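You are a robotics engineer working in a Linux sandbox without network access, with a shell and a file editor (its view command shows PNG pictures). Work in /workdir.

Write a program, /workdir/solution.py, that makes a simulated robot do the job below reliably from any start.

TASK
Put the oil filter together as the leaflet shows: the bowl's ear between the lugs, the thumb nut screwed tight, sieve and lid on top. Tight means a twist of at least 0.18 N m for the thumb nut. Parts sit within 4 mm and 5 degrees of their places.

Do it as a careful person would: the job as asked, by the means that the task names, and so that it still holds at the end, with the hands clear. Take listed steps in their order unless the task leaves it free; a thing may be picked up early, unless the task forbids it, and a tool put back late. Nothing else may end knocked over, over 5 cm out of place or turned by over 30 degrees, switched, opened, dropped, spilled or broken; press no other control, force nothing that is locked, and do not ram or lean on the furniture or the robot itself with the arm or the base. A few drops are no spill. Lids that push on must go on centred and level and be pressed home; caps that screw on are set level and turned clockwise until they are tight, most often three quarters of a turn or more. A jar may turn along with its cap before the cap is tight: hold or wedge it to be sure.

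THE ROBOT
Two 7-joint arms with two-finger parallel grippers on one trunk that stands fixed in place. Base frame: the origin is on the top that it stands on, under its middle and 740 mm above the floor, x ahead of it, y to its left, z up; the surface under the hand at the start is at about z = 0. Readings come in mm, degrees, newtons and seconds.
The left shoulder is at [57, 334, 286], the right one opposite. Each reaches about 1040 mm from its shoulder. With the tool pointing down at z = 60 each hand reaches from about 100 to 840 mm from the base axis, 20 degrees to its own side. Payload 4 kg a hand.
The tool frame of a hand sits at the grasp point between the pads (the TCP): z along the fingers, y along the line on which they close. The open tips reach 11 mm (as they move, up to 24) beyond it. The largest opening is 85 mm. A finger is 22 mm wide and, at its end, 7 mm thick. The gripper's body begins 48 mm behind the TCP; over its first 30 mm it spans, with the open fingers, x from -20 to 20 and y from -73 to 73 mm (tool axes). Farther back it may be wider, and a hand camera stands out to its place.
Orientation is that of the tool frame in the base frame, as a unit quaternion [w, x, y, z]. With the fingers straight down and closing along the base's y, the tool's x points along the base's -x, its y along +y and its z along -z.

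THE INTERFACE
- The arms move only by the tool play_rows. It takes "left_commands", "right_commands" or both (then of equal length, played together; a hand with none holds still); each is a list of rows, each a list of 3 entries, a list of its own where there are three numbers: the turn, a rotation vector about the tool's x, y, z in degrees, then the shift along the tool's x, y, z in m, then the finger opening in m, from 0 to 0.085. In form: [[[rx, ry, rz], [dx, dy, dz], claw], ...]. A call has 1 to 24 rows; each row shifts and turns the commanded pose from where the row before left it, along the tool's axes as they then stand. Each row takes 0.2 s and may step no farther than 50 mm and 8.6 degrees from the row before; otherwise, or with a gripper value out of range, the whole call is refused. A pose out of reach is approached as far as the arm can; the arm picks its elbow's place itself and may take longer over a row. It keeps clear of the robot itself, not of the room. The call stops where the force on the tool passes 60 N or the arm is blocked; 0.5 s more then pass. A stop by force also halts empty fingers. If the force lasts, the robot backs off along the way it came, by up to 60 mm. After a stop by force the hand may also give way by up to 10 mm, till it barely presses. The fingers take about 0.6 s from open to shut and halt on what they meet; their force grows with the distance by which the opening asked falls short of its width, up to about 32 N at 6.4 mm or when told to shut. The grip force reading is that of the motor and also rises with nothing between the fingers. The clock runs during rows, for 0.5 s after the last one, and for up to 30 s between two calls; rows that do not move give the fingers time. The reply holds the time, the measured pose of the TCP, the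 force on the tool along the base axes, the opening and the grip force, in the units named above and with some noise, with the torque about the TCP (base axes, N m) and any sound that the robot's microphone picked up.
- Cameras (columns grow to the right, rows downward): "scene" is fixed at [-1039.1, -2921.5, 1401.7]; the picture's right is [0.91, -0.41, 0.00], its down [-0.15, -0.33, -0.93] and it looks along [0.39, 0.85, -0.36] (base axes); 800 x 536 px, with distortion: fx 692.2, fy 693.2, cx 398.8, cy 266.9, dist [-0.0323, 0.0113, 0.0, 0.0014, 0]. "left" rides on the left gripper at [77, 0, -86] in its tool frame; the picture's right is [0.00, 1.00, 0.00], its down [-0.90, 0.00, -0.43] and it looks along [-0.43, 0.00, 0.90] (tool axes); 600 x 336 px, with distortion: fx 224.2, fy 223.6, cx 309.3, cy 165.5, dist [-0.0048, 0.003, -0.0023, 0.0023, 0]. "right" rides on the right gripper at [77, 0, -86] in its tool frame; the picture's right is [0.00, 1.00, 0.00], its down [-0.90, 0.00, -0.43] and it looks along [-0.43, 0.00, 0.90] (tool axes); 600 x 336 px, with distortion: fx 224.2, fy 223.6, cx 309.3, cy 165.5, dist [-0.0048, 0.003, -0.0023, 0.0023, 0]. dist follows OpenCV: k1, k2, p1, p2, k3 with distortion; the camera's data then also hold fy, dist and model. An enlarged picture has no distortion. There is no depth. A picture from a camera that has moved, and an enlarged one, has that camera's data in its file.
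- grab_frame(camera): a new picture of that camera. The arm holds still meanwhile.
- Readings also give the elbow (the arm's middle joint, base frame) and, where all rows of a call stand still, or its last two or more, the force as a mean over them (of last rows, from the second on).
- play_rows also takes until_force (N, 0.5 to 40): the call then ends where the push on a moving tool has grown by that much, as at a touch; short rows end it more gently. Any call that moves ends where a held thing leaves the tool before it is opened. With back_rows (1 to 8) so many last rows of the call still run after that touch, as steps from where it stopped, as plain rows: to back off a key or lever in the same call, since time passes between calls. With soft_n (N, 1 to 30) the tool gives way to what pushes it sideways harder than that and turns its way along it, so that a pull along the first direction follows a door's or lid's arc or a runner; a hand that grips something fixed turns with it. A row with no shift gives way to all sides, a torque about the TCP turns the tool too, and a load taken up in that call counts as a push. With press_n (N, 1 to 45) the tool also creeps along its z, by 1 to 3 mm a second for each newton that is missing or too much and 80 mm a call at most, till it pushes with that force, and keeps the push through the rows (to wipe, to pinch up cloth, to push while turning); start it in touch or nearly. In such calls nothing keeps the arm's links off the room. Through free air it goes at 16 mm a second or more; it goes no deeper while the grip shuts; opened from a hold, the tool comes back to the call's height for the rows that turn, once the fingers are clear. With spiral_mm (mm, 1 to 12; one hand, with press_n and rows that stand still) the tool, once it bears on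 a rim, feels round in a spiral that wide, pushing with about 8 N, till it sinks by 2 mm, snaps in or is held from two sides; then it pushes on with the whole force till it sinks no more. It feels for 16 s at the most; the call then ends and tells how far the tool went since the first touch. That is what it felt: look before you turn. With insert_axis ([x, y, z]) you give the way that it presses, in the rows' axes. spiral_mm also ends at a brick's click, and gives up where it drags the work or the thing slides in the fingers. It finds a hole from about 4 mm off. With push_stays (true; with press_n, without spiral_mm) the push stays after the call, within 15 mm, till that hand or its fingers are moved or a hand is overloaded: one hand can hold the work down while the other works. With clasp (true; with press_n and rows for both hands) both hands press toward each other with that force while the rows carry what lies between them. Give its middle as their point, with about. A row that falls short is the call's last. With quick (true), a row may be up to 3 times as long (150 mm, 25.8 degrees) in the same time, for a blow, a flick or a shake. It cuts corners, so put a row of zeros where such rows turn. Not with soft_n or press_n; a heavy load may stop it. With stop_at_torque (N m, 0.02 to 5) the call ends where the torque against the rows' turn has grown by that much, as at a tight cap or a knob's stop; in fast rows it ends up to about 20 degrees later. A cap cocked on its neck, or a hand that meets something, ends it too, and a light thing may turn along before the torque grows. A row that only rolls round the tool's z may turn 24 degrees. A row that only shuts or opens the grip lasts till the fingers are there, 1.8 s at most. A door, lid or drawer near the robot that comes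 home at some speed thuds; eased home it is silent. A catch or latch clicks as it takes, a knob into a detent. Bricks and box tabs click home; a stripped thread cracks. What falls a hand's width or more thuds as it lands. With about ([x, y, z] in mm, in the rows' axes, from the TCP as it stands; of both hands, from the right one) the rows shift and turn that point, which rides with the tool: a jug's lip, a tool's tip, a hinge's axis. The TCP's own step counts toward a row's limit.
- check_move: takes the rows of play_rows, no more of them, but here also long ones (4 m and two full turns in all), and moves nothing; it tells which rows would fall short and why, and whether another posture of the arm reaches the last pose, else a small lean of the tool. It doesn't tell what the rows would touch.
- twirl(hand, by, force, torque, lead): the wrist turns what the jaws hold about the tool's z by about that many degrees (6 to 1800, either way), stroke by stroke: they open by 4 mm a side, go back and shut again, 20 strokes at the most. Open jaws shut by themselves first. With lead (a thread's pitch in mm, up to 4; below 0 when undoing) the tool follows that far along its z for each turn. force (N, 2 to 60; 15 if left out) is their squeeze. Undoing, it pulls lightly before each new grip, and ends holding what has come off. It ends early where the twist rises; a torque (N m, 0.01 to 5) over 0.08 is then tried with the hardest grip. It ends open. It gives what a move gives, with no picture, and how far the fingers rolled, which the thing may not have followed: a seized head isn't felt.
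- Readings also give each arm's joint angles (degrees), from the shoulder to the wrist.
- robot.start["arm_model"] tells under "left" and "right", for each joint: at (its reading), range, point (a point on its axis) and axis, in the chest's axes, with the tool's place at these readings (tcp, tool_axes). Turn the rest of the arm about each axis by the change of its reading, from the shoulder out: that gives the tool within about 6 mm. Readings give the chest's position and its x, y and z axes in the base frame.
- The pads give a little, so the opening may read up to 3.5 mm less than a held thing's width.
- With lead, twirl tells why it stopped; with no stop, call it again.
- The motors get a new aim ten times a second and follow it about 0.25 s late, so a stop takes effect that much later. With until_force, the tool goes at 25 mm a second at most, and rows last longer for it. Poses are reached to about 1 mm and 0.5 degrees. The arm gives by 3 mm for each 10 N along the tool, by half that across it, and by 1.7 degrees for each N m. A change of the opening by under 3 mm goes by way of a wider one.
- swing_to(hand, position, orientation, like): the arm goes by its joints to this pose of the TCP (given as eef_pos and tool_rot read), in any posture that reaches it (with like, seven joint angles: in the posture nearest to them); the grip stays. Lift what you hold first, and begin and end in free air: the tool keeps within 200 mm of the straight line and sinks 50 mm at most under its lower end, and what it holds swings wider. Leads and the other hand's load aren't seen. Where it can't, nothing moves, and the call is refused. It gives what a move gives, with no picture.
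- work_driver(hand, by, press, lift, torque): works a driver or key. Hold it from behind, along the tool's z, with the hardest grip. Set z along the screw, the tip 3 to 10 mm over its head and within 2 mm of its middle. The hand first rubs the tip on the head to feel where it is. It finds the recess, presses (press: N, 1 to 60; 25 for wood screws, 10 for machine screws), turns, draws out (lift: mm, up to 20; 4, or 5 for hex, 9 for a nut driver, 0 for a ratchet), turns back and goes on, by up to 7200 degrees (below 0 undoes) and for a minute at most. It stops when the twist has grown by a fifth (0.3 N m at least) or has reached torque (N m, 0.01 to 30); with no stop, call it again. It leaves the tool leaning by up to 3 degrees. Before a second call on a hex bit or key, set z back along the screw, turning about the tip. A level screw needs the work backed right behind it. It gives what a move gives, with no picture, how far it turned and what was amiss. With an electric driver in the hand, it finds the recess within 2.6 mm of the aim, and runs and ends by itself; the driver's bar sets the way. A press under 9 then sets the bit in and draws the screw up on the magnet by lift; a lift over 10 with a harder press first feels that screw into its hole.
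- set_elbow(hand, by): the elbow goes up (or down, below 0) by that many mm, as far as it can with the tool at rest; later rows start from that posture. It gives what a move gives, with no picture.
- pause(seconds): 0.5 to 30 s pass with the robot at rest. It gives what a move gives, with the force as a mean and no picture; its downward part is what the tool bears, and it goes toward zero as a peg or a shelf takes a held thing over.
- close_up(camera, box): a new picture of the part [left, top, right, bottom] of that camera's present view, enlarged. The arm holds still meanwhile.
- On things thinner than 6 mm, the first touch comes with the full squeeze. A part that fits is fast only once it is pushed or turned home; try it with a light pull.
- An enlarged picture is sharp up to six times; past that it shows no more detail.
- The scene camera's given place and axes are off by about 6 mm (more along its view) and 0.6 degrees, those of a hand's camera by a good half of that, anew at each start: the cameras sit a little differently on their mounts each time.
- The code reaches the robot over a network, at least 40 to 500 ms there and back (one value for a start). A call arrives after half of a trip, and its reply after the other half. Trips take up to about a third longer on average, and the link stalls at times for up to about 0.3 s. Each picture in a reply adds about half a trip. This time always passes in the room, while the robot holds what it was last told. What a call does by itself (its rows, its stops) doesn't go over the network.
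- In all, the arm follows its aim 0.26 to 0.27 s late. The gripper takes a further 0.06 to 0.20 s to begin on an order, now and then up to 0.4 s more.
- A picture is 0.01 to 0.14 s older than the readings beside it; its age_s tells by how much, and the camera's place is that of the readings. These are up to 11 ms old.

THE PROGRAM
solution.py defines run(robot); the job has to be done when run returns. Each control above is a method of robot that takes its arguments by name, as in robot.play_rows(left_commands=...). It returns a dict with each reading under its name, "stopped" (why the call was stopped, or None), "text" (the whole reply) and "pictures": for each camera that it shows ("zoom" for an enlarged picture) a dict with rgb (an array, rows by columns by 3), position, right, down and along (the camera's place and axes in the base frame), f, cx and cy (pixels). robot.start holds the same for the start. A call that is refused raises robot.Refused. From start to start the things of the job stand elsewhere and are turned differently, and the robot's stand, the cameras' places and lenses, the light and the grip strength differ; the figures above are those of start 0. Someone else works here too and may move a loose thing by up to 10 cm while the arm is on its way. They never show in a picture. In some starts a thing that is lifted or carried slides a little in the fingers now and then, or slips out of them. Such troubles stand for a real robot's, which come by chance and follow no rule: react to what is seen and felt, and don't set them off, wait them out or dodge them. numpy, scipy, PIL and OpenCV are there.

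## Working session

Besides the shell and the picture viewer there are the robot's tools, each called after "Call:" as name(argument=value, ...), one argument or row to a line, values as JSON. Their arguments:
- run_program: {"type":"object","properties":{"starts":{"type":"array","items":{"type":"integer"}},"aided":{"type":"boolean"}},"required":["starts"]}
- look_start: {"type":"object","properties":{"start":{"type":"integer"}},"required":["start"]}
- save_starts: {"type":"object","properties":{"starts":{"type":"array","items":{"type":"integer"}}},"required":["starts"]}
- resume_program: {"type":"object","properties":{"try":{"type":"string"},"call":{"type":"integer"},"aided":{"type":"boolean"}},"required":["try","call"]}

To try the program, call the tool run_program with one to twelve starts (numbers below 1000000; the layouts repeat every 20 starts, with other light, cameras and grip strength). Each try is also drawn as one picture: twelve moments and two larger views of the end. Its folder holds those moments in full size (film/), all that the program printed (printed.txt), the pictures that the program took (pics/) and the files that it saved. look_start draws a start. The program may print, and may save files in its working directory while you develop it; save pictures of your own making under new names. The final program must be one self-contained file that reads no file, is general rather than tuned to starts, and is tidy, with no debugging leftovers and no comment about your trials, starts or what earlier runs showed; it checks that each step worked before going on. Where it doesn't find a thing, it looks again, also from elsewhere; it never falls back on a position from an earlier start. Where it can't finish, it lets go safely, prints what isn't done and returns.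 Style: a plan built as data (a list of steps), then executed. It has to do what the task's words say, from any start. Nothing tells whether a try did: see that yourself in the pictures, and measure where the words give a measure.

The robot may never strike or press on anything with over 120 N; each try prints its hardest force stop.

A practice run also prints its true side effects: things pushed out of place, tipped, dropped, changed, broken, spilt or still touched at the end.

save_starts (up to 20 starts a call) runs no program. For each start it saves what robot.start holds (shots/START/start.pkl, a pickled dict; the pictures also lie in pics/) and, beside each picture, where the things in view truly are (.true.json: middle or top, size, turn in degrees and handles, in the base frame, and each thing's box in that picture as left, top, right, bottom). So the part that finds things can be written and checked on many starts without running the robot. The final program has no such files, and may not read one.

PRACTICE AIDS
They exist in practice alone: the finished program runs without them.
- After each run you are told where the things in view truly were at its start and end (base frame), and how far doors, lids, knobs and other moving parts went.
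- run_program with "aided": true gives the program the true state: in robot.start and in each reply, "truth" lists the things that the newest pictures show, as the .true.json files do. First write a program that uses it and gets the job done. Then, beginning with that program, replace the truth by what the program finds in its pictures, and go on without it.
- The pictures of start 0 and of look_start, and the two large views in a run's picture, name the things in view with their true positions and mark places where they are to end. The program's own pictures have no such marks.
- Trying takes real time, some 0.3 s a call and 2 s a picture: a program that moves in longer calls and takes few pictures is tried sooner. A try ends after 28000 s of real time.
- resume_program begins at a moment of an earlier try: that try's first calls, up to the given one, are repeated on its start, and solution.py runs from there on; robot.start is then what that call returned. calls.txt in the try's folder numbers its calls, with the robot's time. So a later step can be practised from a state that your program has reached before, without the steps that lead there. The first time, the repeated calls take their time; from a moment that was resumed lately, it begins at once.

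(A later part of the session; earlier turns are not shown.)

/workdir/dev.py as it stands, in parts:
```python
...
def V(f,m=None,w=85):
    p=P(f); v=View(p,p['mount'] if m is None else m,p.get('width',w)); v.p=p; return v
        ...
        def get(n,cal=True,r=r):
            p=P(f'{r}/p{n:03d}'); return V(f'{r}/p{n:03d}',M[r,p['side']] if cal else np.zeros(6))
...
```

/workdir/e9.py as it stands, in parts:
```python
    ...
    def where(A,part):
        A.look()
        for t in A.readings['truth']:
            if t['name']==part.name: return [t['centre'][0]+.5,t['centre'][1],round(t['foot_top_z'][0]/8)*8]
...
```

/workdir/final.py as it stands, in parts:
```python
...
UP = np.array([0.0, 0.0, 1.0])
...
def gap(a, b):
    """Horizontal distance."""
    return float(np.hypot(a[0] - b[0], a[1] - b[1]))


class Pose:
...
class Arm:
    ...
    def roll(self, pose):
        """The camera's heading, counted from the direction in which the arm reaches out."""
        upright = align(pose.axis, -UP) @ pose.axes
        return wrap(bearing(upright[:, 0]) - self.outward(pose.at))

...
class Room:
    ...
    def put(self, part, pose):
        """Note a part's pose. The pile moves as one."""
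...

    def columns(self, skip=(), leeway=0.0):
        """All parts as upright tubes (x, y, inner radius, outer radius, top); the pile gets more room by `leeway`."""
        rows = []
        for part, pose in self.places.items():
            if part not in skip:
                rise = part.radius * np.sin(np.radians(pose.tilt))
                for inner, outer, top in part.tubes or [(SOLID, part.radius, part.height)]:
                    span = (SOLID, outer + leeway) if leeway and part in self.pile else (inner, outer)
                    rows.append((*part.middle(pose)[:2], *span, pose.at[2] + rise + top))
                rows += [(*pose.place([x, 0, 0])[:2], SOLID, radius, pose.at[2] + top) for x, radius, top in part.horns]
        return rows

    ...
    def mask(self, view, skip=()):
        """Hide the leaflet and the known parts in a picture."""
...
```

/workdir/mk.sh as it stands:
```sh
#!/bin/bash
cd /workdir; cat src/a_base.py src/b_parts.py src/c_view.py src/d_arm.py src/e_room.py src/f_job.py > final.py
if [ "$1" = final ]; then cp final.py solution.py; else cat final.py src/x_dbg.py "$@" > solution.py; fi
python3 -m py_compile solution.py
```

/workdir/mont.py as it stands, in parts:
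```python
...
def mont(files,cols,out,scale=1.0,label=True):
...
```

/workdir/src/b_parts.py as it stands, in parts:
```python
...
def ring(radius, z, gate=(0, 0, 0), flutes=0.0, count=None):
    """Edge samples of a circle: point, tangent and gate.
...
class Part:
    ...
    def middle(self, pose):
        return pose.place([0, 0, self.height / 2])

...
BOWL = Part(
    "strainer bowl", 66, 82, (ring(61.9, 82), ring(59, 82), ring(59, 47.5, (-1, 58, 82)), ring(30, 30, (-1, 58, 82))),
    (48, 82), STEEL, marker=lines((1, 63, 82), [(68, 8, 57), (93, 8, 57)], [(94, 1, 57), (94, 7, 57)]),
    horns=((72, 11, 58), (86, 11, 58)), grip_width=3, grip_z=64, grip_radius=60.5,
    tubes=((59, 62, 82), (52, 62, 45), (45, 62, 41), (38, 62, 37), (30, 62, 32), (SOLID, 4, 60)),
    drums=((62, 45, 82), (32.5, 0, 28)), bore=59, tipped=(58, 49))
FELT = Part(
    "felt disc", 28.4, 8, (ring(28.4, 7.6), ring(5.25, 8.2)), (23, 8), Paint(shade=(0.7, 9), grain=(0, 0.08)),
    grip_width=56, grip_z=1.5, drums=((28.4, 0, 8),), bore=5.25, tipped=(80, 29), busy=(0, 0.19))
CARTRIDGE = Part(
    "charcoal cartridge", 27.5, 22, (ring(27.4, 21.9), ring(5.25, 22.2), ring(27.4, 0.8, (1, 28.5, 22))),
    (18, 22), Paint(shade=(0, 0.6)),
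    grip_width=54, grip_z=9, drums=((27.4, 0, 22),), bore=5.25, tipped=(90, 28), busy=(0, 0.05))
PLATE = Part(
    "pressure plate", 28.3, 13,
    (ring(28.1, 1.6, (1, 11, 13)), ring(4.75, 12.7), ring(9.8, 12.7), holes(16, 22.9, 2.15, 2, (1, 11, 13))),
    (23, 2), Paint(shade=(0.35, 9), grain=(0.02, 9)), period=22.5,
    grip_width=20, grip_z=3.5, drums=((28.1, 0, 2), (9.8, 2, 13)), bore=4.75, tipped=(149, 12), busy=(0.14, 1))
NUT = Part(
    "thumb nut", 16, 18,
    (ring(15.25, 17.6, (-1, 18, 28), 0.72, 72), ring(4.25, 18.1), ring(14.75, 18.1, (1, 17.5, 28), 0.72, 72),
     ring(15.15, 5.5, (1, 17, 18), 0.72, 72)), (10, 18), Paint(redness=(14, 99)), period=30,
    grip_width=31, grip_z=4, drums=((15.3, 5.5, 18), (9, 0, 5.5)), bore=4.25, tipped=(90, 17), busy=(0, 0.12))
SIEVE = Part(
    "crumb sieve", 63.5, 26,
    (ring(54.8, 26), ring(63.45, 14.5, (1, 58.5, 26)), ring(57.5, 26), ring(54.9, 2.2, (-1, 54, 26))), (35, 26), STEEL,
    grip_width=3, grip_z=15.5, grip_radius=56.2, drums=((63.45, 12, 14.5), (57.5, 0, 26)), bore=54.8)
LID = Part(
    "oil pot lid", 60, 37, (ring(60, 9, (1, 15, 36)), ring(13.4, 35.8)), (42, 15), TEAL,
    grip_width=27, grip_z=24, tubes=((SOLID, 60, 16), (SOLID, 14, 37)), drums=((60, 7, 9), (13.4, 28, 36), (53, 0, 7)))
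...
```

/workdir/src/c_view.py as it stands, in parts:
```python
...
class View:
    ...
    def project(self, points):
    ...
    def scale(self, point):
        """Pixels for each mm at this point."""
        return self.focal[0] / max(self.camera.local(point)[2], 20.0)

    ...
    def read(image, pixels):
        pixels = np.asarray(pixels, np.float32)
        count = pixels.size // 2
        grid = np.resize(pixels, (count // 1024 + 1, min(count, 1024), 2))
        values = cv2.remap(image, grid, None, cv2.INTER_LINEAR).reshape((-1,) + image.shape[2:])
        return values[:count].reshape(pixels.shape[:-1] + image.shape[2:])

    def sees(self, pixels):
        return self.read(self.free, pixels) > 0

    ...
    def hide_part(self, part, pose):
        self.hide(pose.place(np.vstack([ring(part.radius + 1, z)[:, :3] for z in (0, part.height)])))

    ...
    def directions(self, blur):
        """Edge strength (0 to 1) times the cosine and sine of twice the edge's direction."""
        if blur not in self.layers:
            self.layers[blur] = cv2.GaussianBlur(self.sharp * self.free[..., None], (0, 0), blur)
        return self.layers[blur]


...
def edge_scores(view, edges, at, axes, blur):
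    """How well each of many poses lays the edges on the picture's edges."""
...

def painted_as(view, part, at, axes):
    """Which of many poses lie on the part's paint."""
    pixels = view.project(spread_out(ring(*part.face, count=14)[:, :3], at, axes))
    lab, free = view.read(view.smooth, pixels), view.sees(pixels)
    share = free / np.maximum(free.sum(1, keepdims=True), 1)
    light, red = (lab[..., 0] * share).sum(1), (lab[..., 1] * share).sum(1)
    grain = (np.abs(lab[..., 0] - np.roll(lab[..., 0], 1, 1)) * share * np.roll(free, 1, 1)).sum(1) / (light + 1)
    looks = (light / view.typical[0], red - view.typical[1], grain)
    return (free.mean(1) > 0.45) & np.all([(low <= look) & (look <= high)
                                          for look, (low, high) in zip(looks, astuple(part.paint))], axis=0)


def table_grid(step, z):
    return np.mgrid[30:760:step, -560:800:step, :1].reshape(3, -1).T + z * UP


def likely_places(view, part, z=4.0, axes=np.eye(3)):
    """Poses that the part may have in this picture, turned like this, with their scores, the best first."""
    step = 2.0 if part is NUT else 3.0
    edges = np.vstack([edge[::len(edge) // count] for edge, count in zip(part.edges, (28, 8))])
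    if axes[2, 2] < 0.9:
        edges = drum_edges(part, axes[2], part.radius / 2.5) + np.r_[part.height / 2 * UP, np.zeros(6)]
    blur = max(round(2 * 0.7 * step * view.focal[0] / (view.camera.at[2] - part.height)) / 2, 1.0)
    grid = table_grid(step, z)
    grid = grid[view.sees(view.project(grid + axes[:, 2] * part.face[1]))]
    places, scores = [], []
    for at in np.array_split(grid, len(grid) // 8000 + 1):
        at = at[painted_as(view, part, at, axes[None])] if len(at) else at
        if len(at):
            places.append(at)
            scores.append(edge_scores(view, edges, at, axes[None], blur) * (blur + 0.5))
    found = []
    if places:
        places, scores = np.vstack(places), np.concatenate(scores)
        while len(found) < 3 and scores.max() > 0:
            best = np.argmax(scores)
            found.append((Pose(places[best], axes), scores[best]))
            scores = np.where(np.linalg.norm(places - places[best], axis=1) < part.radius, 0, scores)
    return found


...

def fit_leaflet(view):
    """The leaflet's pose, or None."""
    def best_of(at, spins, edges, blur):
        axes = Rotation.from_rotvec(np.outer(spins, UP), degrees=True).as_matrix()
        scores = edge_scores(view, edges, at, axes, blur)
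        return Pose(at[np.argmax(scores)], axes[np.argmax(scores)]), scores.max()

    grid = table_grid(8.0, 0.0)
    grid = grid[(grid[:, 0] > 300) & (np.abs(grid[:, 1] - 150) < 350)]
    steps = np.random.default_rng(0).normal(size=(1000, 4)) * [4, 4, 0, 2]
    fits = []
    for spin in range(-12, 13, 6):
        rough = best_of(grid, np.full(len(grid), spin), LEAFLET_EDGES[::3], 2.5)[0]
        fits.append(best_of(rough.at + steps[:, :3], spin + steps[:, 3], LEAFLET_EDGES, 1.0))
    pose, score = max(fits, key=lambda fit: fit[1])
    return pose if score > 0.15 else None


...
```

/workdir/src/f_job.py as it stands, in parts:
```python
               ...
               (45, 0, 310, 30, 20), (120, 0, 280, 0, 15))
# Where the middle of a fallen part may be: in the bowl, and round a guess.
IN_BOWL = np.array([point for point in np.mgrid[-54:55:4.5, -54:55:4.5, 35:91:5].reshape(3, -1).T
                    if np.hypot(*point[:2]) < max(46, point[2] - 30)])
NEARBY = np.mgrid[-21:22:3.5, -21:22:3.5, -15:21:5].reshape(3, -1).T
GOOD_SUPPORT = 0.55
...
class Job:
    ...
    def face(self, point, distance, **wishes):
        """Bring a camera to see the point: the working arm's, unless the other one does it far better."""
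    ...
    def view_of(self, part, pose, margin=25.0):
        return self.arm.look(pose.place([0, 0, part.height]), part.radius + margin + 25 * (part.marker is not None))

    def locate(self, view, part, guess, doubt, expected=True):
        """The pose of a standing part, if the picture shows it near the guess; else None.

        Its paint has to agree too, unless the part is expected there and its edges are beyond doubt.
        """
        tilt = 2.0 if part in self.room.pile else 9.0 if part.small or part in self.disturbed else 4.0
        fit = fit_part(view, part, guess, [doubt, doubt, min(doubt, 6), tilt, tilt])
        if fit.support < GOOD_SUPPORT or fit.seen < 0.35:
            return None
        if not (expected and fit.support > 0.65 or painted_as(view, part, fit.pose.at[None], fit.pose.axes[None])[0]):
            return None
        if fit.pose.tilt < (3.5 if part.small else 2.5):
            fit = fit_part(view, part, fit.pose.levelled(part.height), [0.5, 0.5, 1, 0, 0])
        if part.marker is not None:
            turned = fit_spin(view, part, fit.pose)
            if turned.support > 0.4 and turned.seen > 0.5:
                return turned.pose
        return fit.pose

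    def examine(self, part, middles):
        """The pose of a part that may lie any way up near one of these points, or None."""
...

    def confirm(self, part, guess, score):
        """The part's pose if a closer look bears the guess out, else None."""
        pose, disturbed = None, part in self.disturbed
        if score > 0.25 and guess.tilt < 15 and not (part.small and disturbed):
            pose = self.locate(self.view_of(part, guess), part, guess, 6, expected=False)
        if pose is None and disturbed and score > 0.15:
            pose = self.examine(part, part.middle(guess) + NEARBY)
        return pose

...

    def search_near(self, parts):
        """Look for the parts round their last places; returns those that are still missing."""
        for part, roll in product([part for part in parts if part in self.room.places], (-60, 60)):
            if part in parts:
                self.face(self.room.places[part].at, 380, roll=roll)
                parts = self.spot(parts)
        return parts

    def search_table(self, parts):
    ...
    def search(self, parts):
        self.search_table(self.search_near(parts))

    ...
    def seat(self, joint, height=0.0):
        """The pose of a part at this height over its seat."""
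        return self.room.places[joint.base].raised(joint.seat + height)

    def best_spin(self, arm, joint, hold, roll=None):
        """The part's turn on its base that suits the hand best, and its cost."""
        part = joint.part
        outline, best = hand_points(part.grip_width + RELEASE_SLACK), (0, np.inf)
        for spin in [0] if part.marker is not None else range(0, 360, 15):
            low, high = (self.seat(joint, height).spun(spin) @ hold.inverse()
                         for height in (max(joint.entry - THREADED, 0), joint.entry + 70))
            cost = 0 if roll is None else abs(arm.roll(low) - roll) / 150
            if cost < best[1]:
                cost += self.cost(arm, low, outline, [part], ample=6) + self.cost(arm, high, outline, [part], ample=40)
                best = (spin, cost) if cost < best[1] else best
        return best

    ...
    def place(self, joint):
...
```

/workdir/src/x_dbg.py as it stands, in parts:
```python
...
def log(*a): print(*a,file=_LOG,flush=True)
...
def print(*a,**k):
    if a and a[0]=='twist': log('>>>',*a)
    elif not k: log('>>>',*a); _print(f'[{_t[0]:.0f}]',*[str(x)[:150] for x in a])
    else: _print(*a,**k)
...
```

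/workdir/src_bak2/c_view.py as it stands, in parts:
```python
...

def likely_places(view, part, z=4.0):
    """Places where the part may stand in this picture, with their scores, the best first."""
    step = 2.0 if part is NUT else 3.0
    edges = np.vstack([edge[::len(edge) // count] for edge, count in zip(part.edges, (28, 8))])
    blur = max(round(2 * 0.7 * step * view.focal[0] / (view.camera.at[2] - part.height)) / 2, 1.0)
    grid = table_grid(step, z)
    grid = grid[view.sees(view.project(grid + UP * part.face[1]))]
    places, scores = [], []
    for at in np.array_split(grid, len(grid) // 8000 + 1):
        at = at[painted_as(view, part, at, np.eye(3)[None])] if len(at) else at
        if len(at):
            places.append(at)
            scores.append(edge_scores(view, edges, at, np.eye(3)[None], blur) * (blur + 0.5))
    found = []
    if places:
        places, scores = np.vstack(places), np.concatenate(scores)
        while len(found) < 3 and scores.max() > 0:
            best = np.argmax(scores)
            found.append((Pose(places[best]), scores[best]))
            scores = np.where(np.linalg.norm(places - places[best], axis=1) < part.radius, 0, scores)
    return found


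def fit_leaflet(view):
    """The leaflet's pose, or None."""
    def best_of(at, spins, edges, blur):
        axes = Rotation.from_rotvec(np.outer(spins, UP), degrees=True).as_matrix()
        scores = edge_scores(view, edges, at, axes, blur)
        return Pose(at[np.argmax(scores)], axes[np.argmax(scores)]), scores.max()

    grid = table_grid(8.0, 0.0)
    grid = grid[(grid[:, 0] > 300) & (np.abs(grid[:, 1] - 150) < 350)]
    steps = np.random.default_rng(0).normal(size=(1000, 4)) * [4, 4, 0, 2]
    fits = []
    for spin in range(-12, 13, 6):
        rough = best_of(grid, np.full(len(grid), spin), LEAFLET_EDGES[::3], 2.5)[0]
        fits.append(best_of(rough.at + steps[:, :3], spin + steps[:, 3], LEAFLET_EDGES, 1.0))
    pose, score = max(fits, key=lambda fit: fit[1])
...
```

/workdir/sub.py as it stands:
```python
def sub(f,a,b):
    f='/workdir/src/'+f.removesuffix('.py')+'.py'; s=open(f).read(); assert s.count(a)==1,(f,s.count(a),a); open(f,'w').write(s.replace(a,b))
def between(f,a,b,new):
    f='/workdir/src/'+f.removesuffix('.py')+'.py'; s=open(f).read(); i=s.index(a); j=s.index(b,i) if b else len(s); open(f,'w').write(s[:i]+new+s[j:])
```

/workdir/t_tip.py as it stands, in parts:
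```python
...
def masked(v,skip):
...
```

View /workdir/v/a.png

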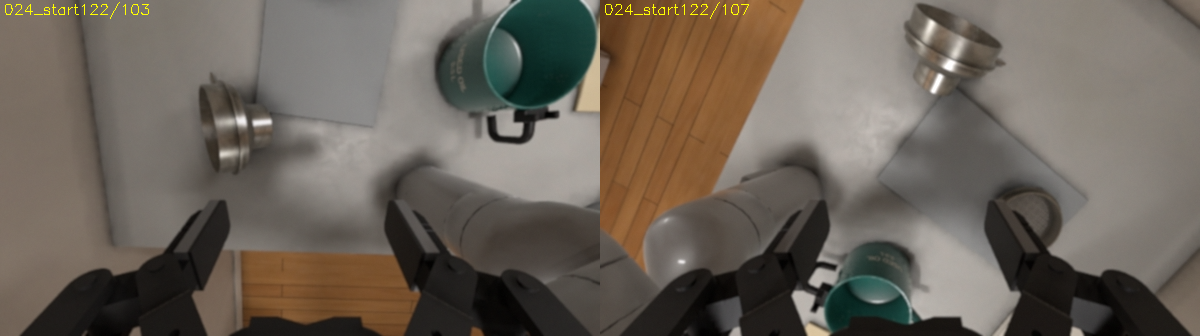

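```bash
cd /workdir && cat > t_heap.py <<'E'
exec(open('/workdir/t_tip.py').read().split("if __name__")[0])
def heaps(view, part, near, within=250):
    z=0.8*part.radius
    grid=table_grid(4.0,z); grid=grid[np.linalg.norm(grid[:,:2]-near[:2],axis=1)<within]
    grid=grid[view.sees(view.project(grid))]
    if not len(grid): return []
    blur=round(0.6*part.radius*view.scale(near))
    amount=cv2.GaussianBlur(np.linalg.norm(view.sharp,axis=2)*view.free,(0,0),blur)
    mixed=amount-np.linalg.norm(view.directions(blur),axis=2)
    sc=view.read(mixed,view.project(grid))*part.radius*view.scale(near)
    out=[]
    while len(out)<3 and sc.max()>0:
        b=np.argmax(sc); out.append((grid[b],sc[b])); sc=np.where(np.linalg.norm(grid-grid[b],axis=1)<2*part.radius,0,sc)
    return out,mixed
import re
def frames(run): return [int(re.search(r'#(\d+)',l).group(1)) for l in open(f'runs/{run}/log.txt') if 'grab_frame' in l]
ims=[]
for run,ns,part in (('024_start122',[103,107,117,119,331,353],BOWL),('024_start131',frames('024_start131')[-4:],NUT),('024_start124',frames('024_start124')[-2:],CARTRIDGE)):
  for n in ns:
    v=masked(V(f'{run}/p{n:03d}'),[part]); t=[t for t in v.p['truth'] if t['name']==part.name]
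    if not t: print(n,'not seen'); continue
    c=np.array(t[0]['centre']); r=heaps(v,part,c+[40,-40,0])
    if not r: continue
    print(run,n,c,t[0]['tilt'],[(round(float(s),2),int(gap(p,c))) for p,s in r[0]])
    im=v.rgb[...,::-1].copy(); im[...,2]=np.clip(im[...,2]*0.5+r[1]*1500,0,255)
    for p,s in r[0]: cv2.circle(im,tuple(int(x) for x in v.project(p)),4,(0,255,0),1)
    ims.append(im)
mont(ims[:9],3,'v/a.png',0.8)
E
python3 t_heap.py
```

```text
024_start122 103 [172. 646.  44.] 58 [(6.06, 22), (1.39, 176), (1.04, 130)]
024_start122 107 [172. 646.  44.] 58 [(6.4, 15), (1.93, 204), (1.29, 294)]
024_start122 117 [172. 646.  44.] 58 [(1.0, 303), (0.94, 297), (0.55, 275)]
024_start122 119 [172. 646.  44.] 58 [(4.55, 6), (2.02, 260), (1.55, 138)]
024_start122 331 [172. 646.  44.] 58 [(4.62, 10), (2.02, 262), (1.55, 141)]
024_start122 353 [172. 646.  44.] 58 [(5.4, 22), (1.36, 297), (1.2, 130)]
024_start131 742 [331.  91.   9.] 0 [(2.58, 1), (1.11, 150), (1.03, 91)]
024_start131 766 [319.  88.  16.] 90 [(1.45, 12), (1.27, 142), (1.11, 20)]
024_start131 790 [329.  90.   9.] 0 [(2.58, 2), (1.16, 88), (1.08, 151)]
024_start131 812 [315.  74.  16.] 90 [(1.5, 14), (1.4, 18), (1.12, 130)]
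024_start124 55 [ 270. -246.   11.] 0 [(0.91, 170), (0.84, 262), (0.75, 225)]
024_start124 60 [ 270. -246.   11.] 0 [(1.44, 209), (0.76, 125), (0.64, 168)]
```

View /workdir/v/a.png

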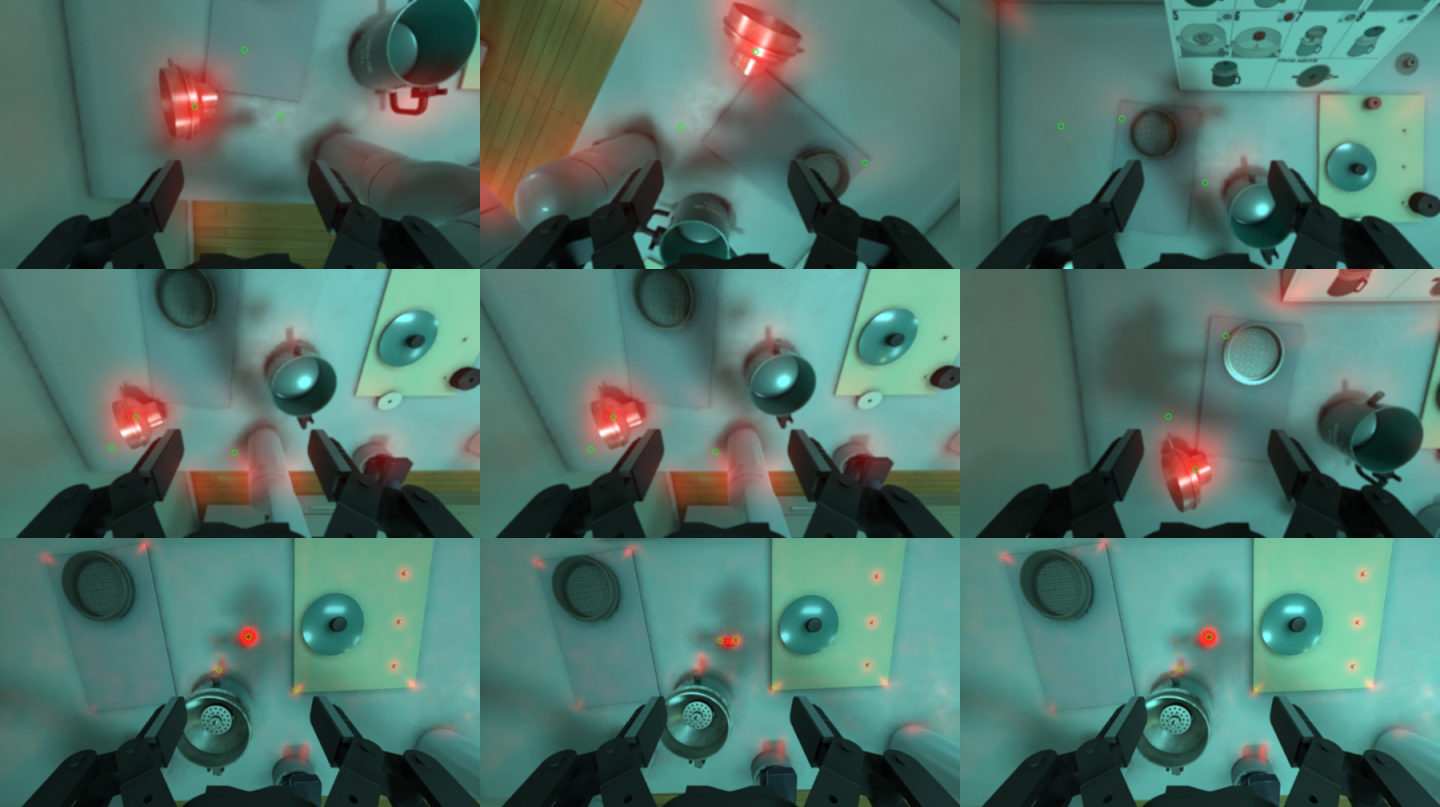

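```bash
cd /workdir && python3 - <<'E'
from sub import *
import re
between('c_view','def painted_as','def table_grid','''def painted_as(view, part, patches):
    """Which of many patches, each a ring of points, show the part's paint."""
    pixels = view.project(patches)
    lab, free = view.read(view.smooth, pixels), view.sees(pixels)
    share = free / np.maximum(free.sum(1, keepdims=True), 1)
    light, red = (lab[..., 0] * share).sum(1), (lab[..., 1] * share).sum(1)
    grain = (np.abs(lab[..., 0] - np.roll(lab[..., 0], 1, 1)) * share * np.roll(free, 1, 1)).sum(1) / (light + 1)
    looks = (light / view.typical[0], red - view.typical[1], grain)
    return (free.mean(1) > 0.45) & np.all([(low <= look) & (look <= high)
                                          for look, (low, high) in zip(looks, astuple(part.paint))], axis=0)


def patch(radius, z):
    return ring(radius, z, count=14)[:, :3]


''')
between('c_view','def likely_places','def fit_leaflet','''def likely_places(view, part, z=4.0):
    """Upright poses that the part may have in this picture, with their scores, the best first."""
    step = 2.0 if part is NUT else 3.0
    edges = np.vstack([edge[::len(edge) // count] for edge, count in zip(part.edges, (28, 8))])
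    blur = max(round(2 * 0.7 * step * view.focal[0] / (view.camera.at[2] - part.height)) / 2, 1.0)
    grid = table_grid(step, z)
    grid = grid[view.sees(view.project(grid + part.face[1] * UP))]
    places, scores = [], []
    for at in np.array_split(grid, len(grid) // 8000 + 1):
        at = at[painted_as(view, part, at[:, None] + patch(*part.face))] if len(at) else at
        if len(at):
            places.append(at)
            scores.append(edge_scores(view, edges, at, np.eye(3)[None], blur) * (blur + 0.5))
    found = []
    if places:
        places, scores = np.vstack(places), np.concatenate(scores)
        while len(found) < 3 and scores.max() > 0:
            best = np.argmax(scores)
            found.append((Pose(places[best]), scores[best]))
            scores = np.where(np.linalg.norm(places - places[best], axis=1) < part.radius, 0, scores)
    return found


def likely_heap(view, part, near):
    """Where a part that has fallen over may have its middle: on its paint, amid edges of all directions; or None."""
    size = part.radius * view.scale(near)
    blur = round(0.6 * size)
    mixed = (cv2.GaussianBlur(np.linalg.norm(view.sharp, axis=2) * view.free, (0, 0), blur)
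             - np.linalg.norm(view.directions(blur), axis=2))
    grid = table_grid(4.0, 0.75 * part.radius)
    grid = grid[np.linalg.norm(grid[:, :2] - near[:2], axis=1) < 300]
    scores = (size * view.read(mixed, view.project(grid))
              * painted_as(view, part, grid[:, None] + patch(0.4 * part.radius, 0)))
    return grid[np.argmax(scores)] if scores.max() > (1.0 if part.small else 2.2) else None


''')
sub('f_job',"painted_as(view, part, fit.pose.at[None], fit.pose.axes[None])[0]):","painted_as(view, part, fit.pose.place([patch(*part.face)]))[0]):")
between('f_job','    def confirm(','    def search_near','''    def candidates(self, view, part):
        """Take a closer look at each place where the picture may show the part; yields its pose there, or None."""
        last, disturbed = self.room.places.get(part), part in self.disturbed
        heights = {4.0} if part not in self.room.pile[1:] else set()
        heights |= {last.at[2]} if self.room.aloft(part) else set()
        guesses = [guess for height in heights for guess in likely_places(view, part, height)]
        for guess, score in sorted(guesses, key=lambda guess: -guess[1])[:3]:
            if score > 0.25 and not (disturbed and part.small):
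                yield self.locate(self.view_of(part, guess), part, guess, 6, expected=False)
            elif score > 0.2 and disturbed and part.small:  # seen from above, it may look the same upside down
                yield self.examine(part, part.middle(guess) + NEARBY)
        heap = likely_heap(view, part, last.at) if disturbed else None
        if heap is not None:
            yield self.examine(part, heap + NEARBY)
        if disturbed and self.room.aloft(part):
            yield self.examine(part, part.middle(last) + NEARBY)

    def spot(self, parts):
        """Look for the parts from where the hand is; returns those that are still missing."""
        view, missing = self.arm.look(), []
        self.room.leaflet = self.room.leaflet or fit_leaflet(view)
        self.room.mask(view, skip=[*parts, *(self.room.pile if any(map(self.room.aloft, parts)) else ()),
                                   *([LID] if self.disturbed else ())])
        for part in parts:
            pose = next(filter(None, self.candidates(view, part)), None)
            if pose:
                self.room.put(part, pose)
                view.hide_part(part, pose)
            else:
                missing.append(part)
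        return missing

''')
sub('e_room','''    def columns(self''','''    def aloft(self, part):
        """Whether a big part was last known to be on the pile."""
        return not part.small and part in self.places and self.places[part].at[2] > 35

    def columns(self''')
s=open('src/b_parts.py').read()
s=re.sub(r', tipped=\(\d+, \d+\)','',s); s=re.sub(r'    tipped: tuple.*\n','',s); open('src/b_parts.py','w').write(s)
E
grep -n "tipped\|painted_as" src/*.py; ./mk.sh
cat > t_heap2.py <<'E'
exec(open('/workdir/t_tip.py').read().split("def rep")[0])
import re
def frames(run): return [int(re.search(r'#(\d+)',l).group(1)) for l in open(f'runs/{run}/log.txt') if 'grab_frame' in l]
for run,ns,parts in (('024_start122',[103,107,117,119,331,353],[BOWL,SIEVE]),('024_start131',frames('024_start131')[-4:],[NUT]),('024_start124',frames('024_start124')[:4],[CARTRIDGE,PLATE,FELT,LID,SIEVE,BOWL])):
  for n in ns:
   for part in parts:
    v=masked(V(f'{run}/p{n:03d}'),[part]); t=[t for t in v.p['truth'] if t['name']==part.name]
    if not t: continue
    c=np.array(t[0]['centre']); t0=time.time(); r=likely_heap(v,part,c+[40,-40,0])
    print(run,n,part.name,c,t[0]['tilt'],None if r is None else (r-c).round(),f'{time.time()-t0:.1f}')
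E
python3 t_heap2.py
```

```text
src/c_view.py:286:def painted_as(view, part, patches):
src/c_view.py:315:        at = at[painted_as(view, part, at[:, None] + patch(*part.face))] if len(at) else at
src/c_view.py:338:              * painted_as(view, part, grid[:, None] + patch(0.4 * part.radius, 0)))
src/f_job.py:117:        if not (expected and fit.support > 0.65 or painted_as(view, part, fit.pose.place([patch(*part.face)]))[0]):
024_start122 103 strainer bowl [172. 646.  44.] 58 [-18. -14.   6.] 0.1
024_start122 103 crumb sieve [425. 501.  21.] 0 [-219.  111.   27.] 0.2
024_start122 107 strainer bowl [172. 646.  44.] 58 [ -6. -10.   6.] 0.1
024_start122 107 crumb sieve [425. 501.  21.] 0 [-223.  103.   27.] 0.1
024_start122 117 strainer bowl [172. 646.  44.] 58 None 0.1
024_start122 117 crumb sieve [425. 501.  21.] 0 [ 25. -13.  27.] 0.2
024_start122 119 strainer bowl [172. 646.  44.] 58 [-2. 10.  6.] 0.2
024_start122 119 crumb sieve [425. 501.  21.] 0 [-219.  111.   27.] 0.2
024_start122 331 strainer bowl [172. 646.  44.] 58 [-2. 10.  6.] 0.1
024_start122 331 crumb sieve [425. 501.  21.] 0 [-219.  111.   27.] 0.2
024_start122 353 strainer bowl [172. 646.  44.] 58 [  2. -18.   6.] 0.2
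024_start122 353 crumb sieve [425. 501.  21.] 0 [-7. -9. 27.] 0.2
024_start131 742 thumb nut [331.  91.   9.] 0 [-1.  1.  3.] 0.1
024_start131 766 thumb nut [319.  88.  16.] 90 [  3. -12.  -4.] 0.1
024_start131 790 thumb nut [329.  90.   9.] 0 [ 1. -2.  3.] 0.1
024_start131 812 thumb nut [315.  74.  16.] 90 [  3. -14.  -4.] 0.1
024_start124 5 charcoal cartridge [ 270. -246.   11.] 0 [ 8. -6. 10.] 0.1
024_start124 5 pressure plate [ 485. -185.   11.] 9 [ 1.  1. 10.] 0.2
024_start124 5 felt disc [228.  97.  12.] 0 [314. -69.   9.] 0.1
024_start124 5 oil pot lid [345.  24.  27.] 0 [233. 128.  18.] 0.1
024_start124 5 crumb sieve [442. 515.  21.] 0 [  48. -143.   27.] 0.2
024_start124 5 strainer bowl [289. 539.  49.] 0 [ 193. -175.    0.] 0.2
024_start124 7 charcoal cartridge [ 270. -246.   11.] 0 [-4. 10. 10.] 0.1
024_start124 7 pressure plate [ 485. -185.   11.] 9 [-11.   5.  10.] 0.1
024_start124 7 felt disc [228.  97.  12.] 0 [ 14. 199.   9.] 0.1
024_start124 7 oil pot lid [345.  24.  27.] 0 [-19. -24.  18.] 0.2
024_start124 7 crumb sieve [442. 515.  21.] 0 [-196. -223.   27.] 0.2
024_start124 7 strainer bowl [289. 539.  49.] 0 [ -47. -279.    0.] 0.2
024_start124 42 charcoal cartridge [ 270. -246.   11.] 0 [ 8. -2. 10.] 0.1
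024_start124 42 pressure plate [ 485. -185.   11.] 9 [-3.  1. 10.] 0.1
024_start124 42 felt disc [228.  97.  12.] 0 [314. -61.   9.] 0.1
024_start124 42 oil pot lid [345.  24.  27.] 0 [229. 120.  18.] 0.2
024_start124 42 crumb sieve [442. 515.  21.] 0 [  44. -155.   27.] 0.2
024_start124 42 strainer bowl [289. 539.  49.] 0 [ 189. -187.    0.] 0.2
024_start124 49 charcoal cartridge [ 270. -246.   11.] 0 [-8. 10. 10.] 0.1
024_start124 49 pressure plate [ 485. -185.   11.] 9 [-15.   5.  10.] 0.1
024_start124 49 felt disc [228.  97.  12.] 0 [ 14. 187.   9.] 0.1
024_start124 49 oil pot lid [345.  24.  27.] 0 [-23. -28.  18.] 0.2
024_start124 49 crumb sieve [442. 515.  21.] 0 [-184. -239.   27.] 0.2
024_start124 49 strainer bowl [289. 539.  49.] 0 [ -47. -287.    0.] 0.1
```

```bash
cd /workdir && python3 - <<'E'
from sub import *
sub('f_job','''        if disturbed and self.room.aloft(part):
            yield self.examine(part, part.middle(last) + NEARBY)
''','')
sub('f_job','''            if pose:
                self.room.put(part, pose)
                return False
        self.search_table(missing)
''','''        elif missing and self.room.aloft(part):
            pose = self.examine(part, part.middle(self.seat(joint)) + ON_PILE)
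        if pose:
            self.room.put(part, pose)
            return False
        self.search_table(missing)
''')
sub('f_job','''        part = joint.part
        missing = self.search_near([part])
''','''        part, pose = joint.part, None
        missing = self.search_near([part])
''')
sub('f_job','''# Where the middle of a fallen part may be: in the bowl, and round a guess.
''','''# Where the middle of a fallen part may be: in the bowl, round its place on the pile, and round a guess.
''')
sub('f_job','''NEARBY = ''','''ON_PILE = np.mgrid[-40:41:5, -40:41:5, -10:36:5].reshape(3, -1).T
NEARBY = ''')
E
./mk.sh; grep -n "def find_again" -A22 src/f_job.py
```

```text
521:    def find_again(self, joint):
522-        """Find a part that may have fallen; returns whether it is in its place."""
523-        part, pose = joint.part, None
524-        missing = self.search_near([part])
525-        if missing and part.small:
526-            self.study(BOWL)
527-            pose = self.examine(part, self.room.places[BOWL].place(IN_BOWL))
528-            if np.linalg.norm(pose.at - self.seat(joint).at) < 4.5 if pose else self.sits(joint, all):
529-                self.room.put(part, self.seat(joint))
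530-                return True
531-        elif missing and self.room.aloft(part):
532-            pose = self.examine(part, part.middle(self.seat(joint)) + ON_PILE)
533-        if pose:
534-            self.room.put(part, pose)
535-            return False
536-        self.search_table(missing)
537-        return not part.small and np.linalg.norm(self.room.places[part].at - self.seat(joint).at) < 6 and self.sits(joint)
538-
539-    def recover(self, joint):
540-        """Returns whether a part is in its place after a hitch. If not, it is left fit to be picked."""
541-        part = joint.part
542-        for _ in range(4):
543-            if self.find_again(joint):
```

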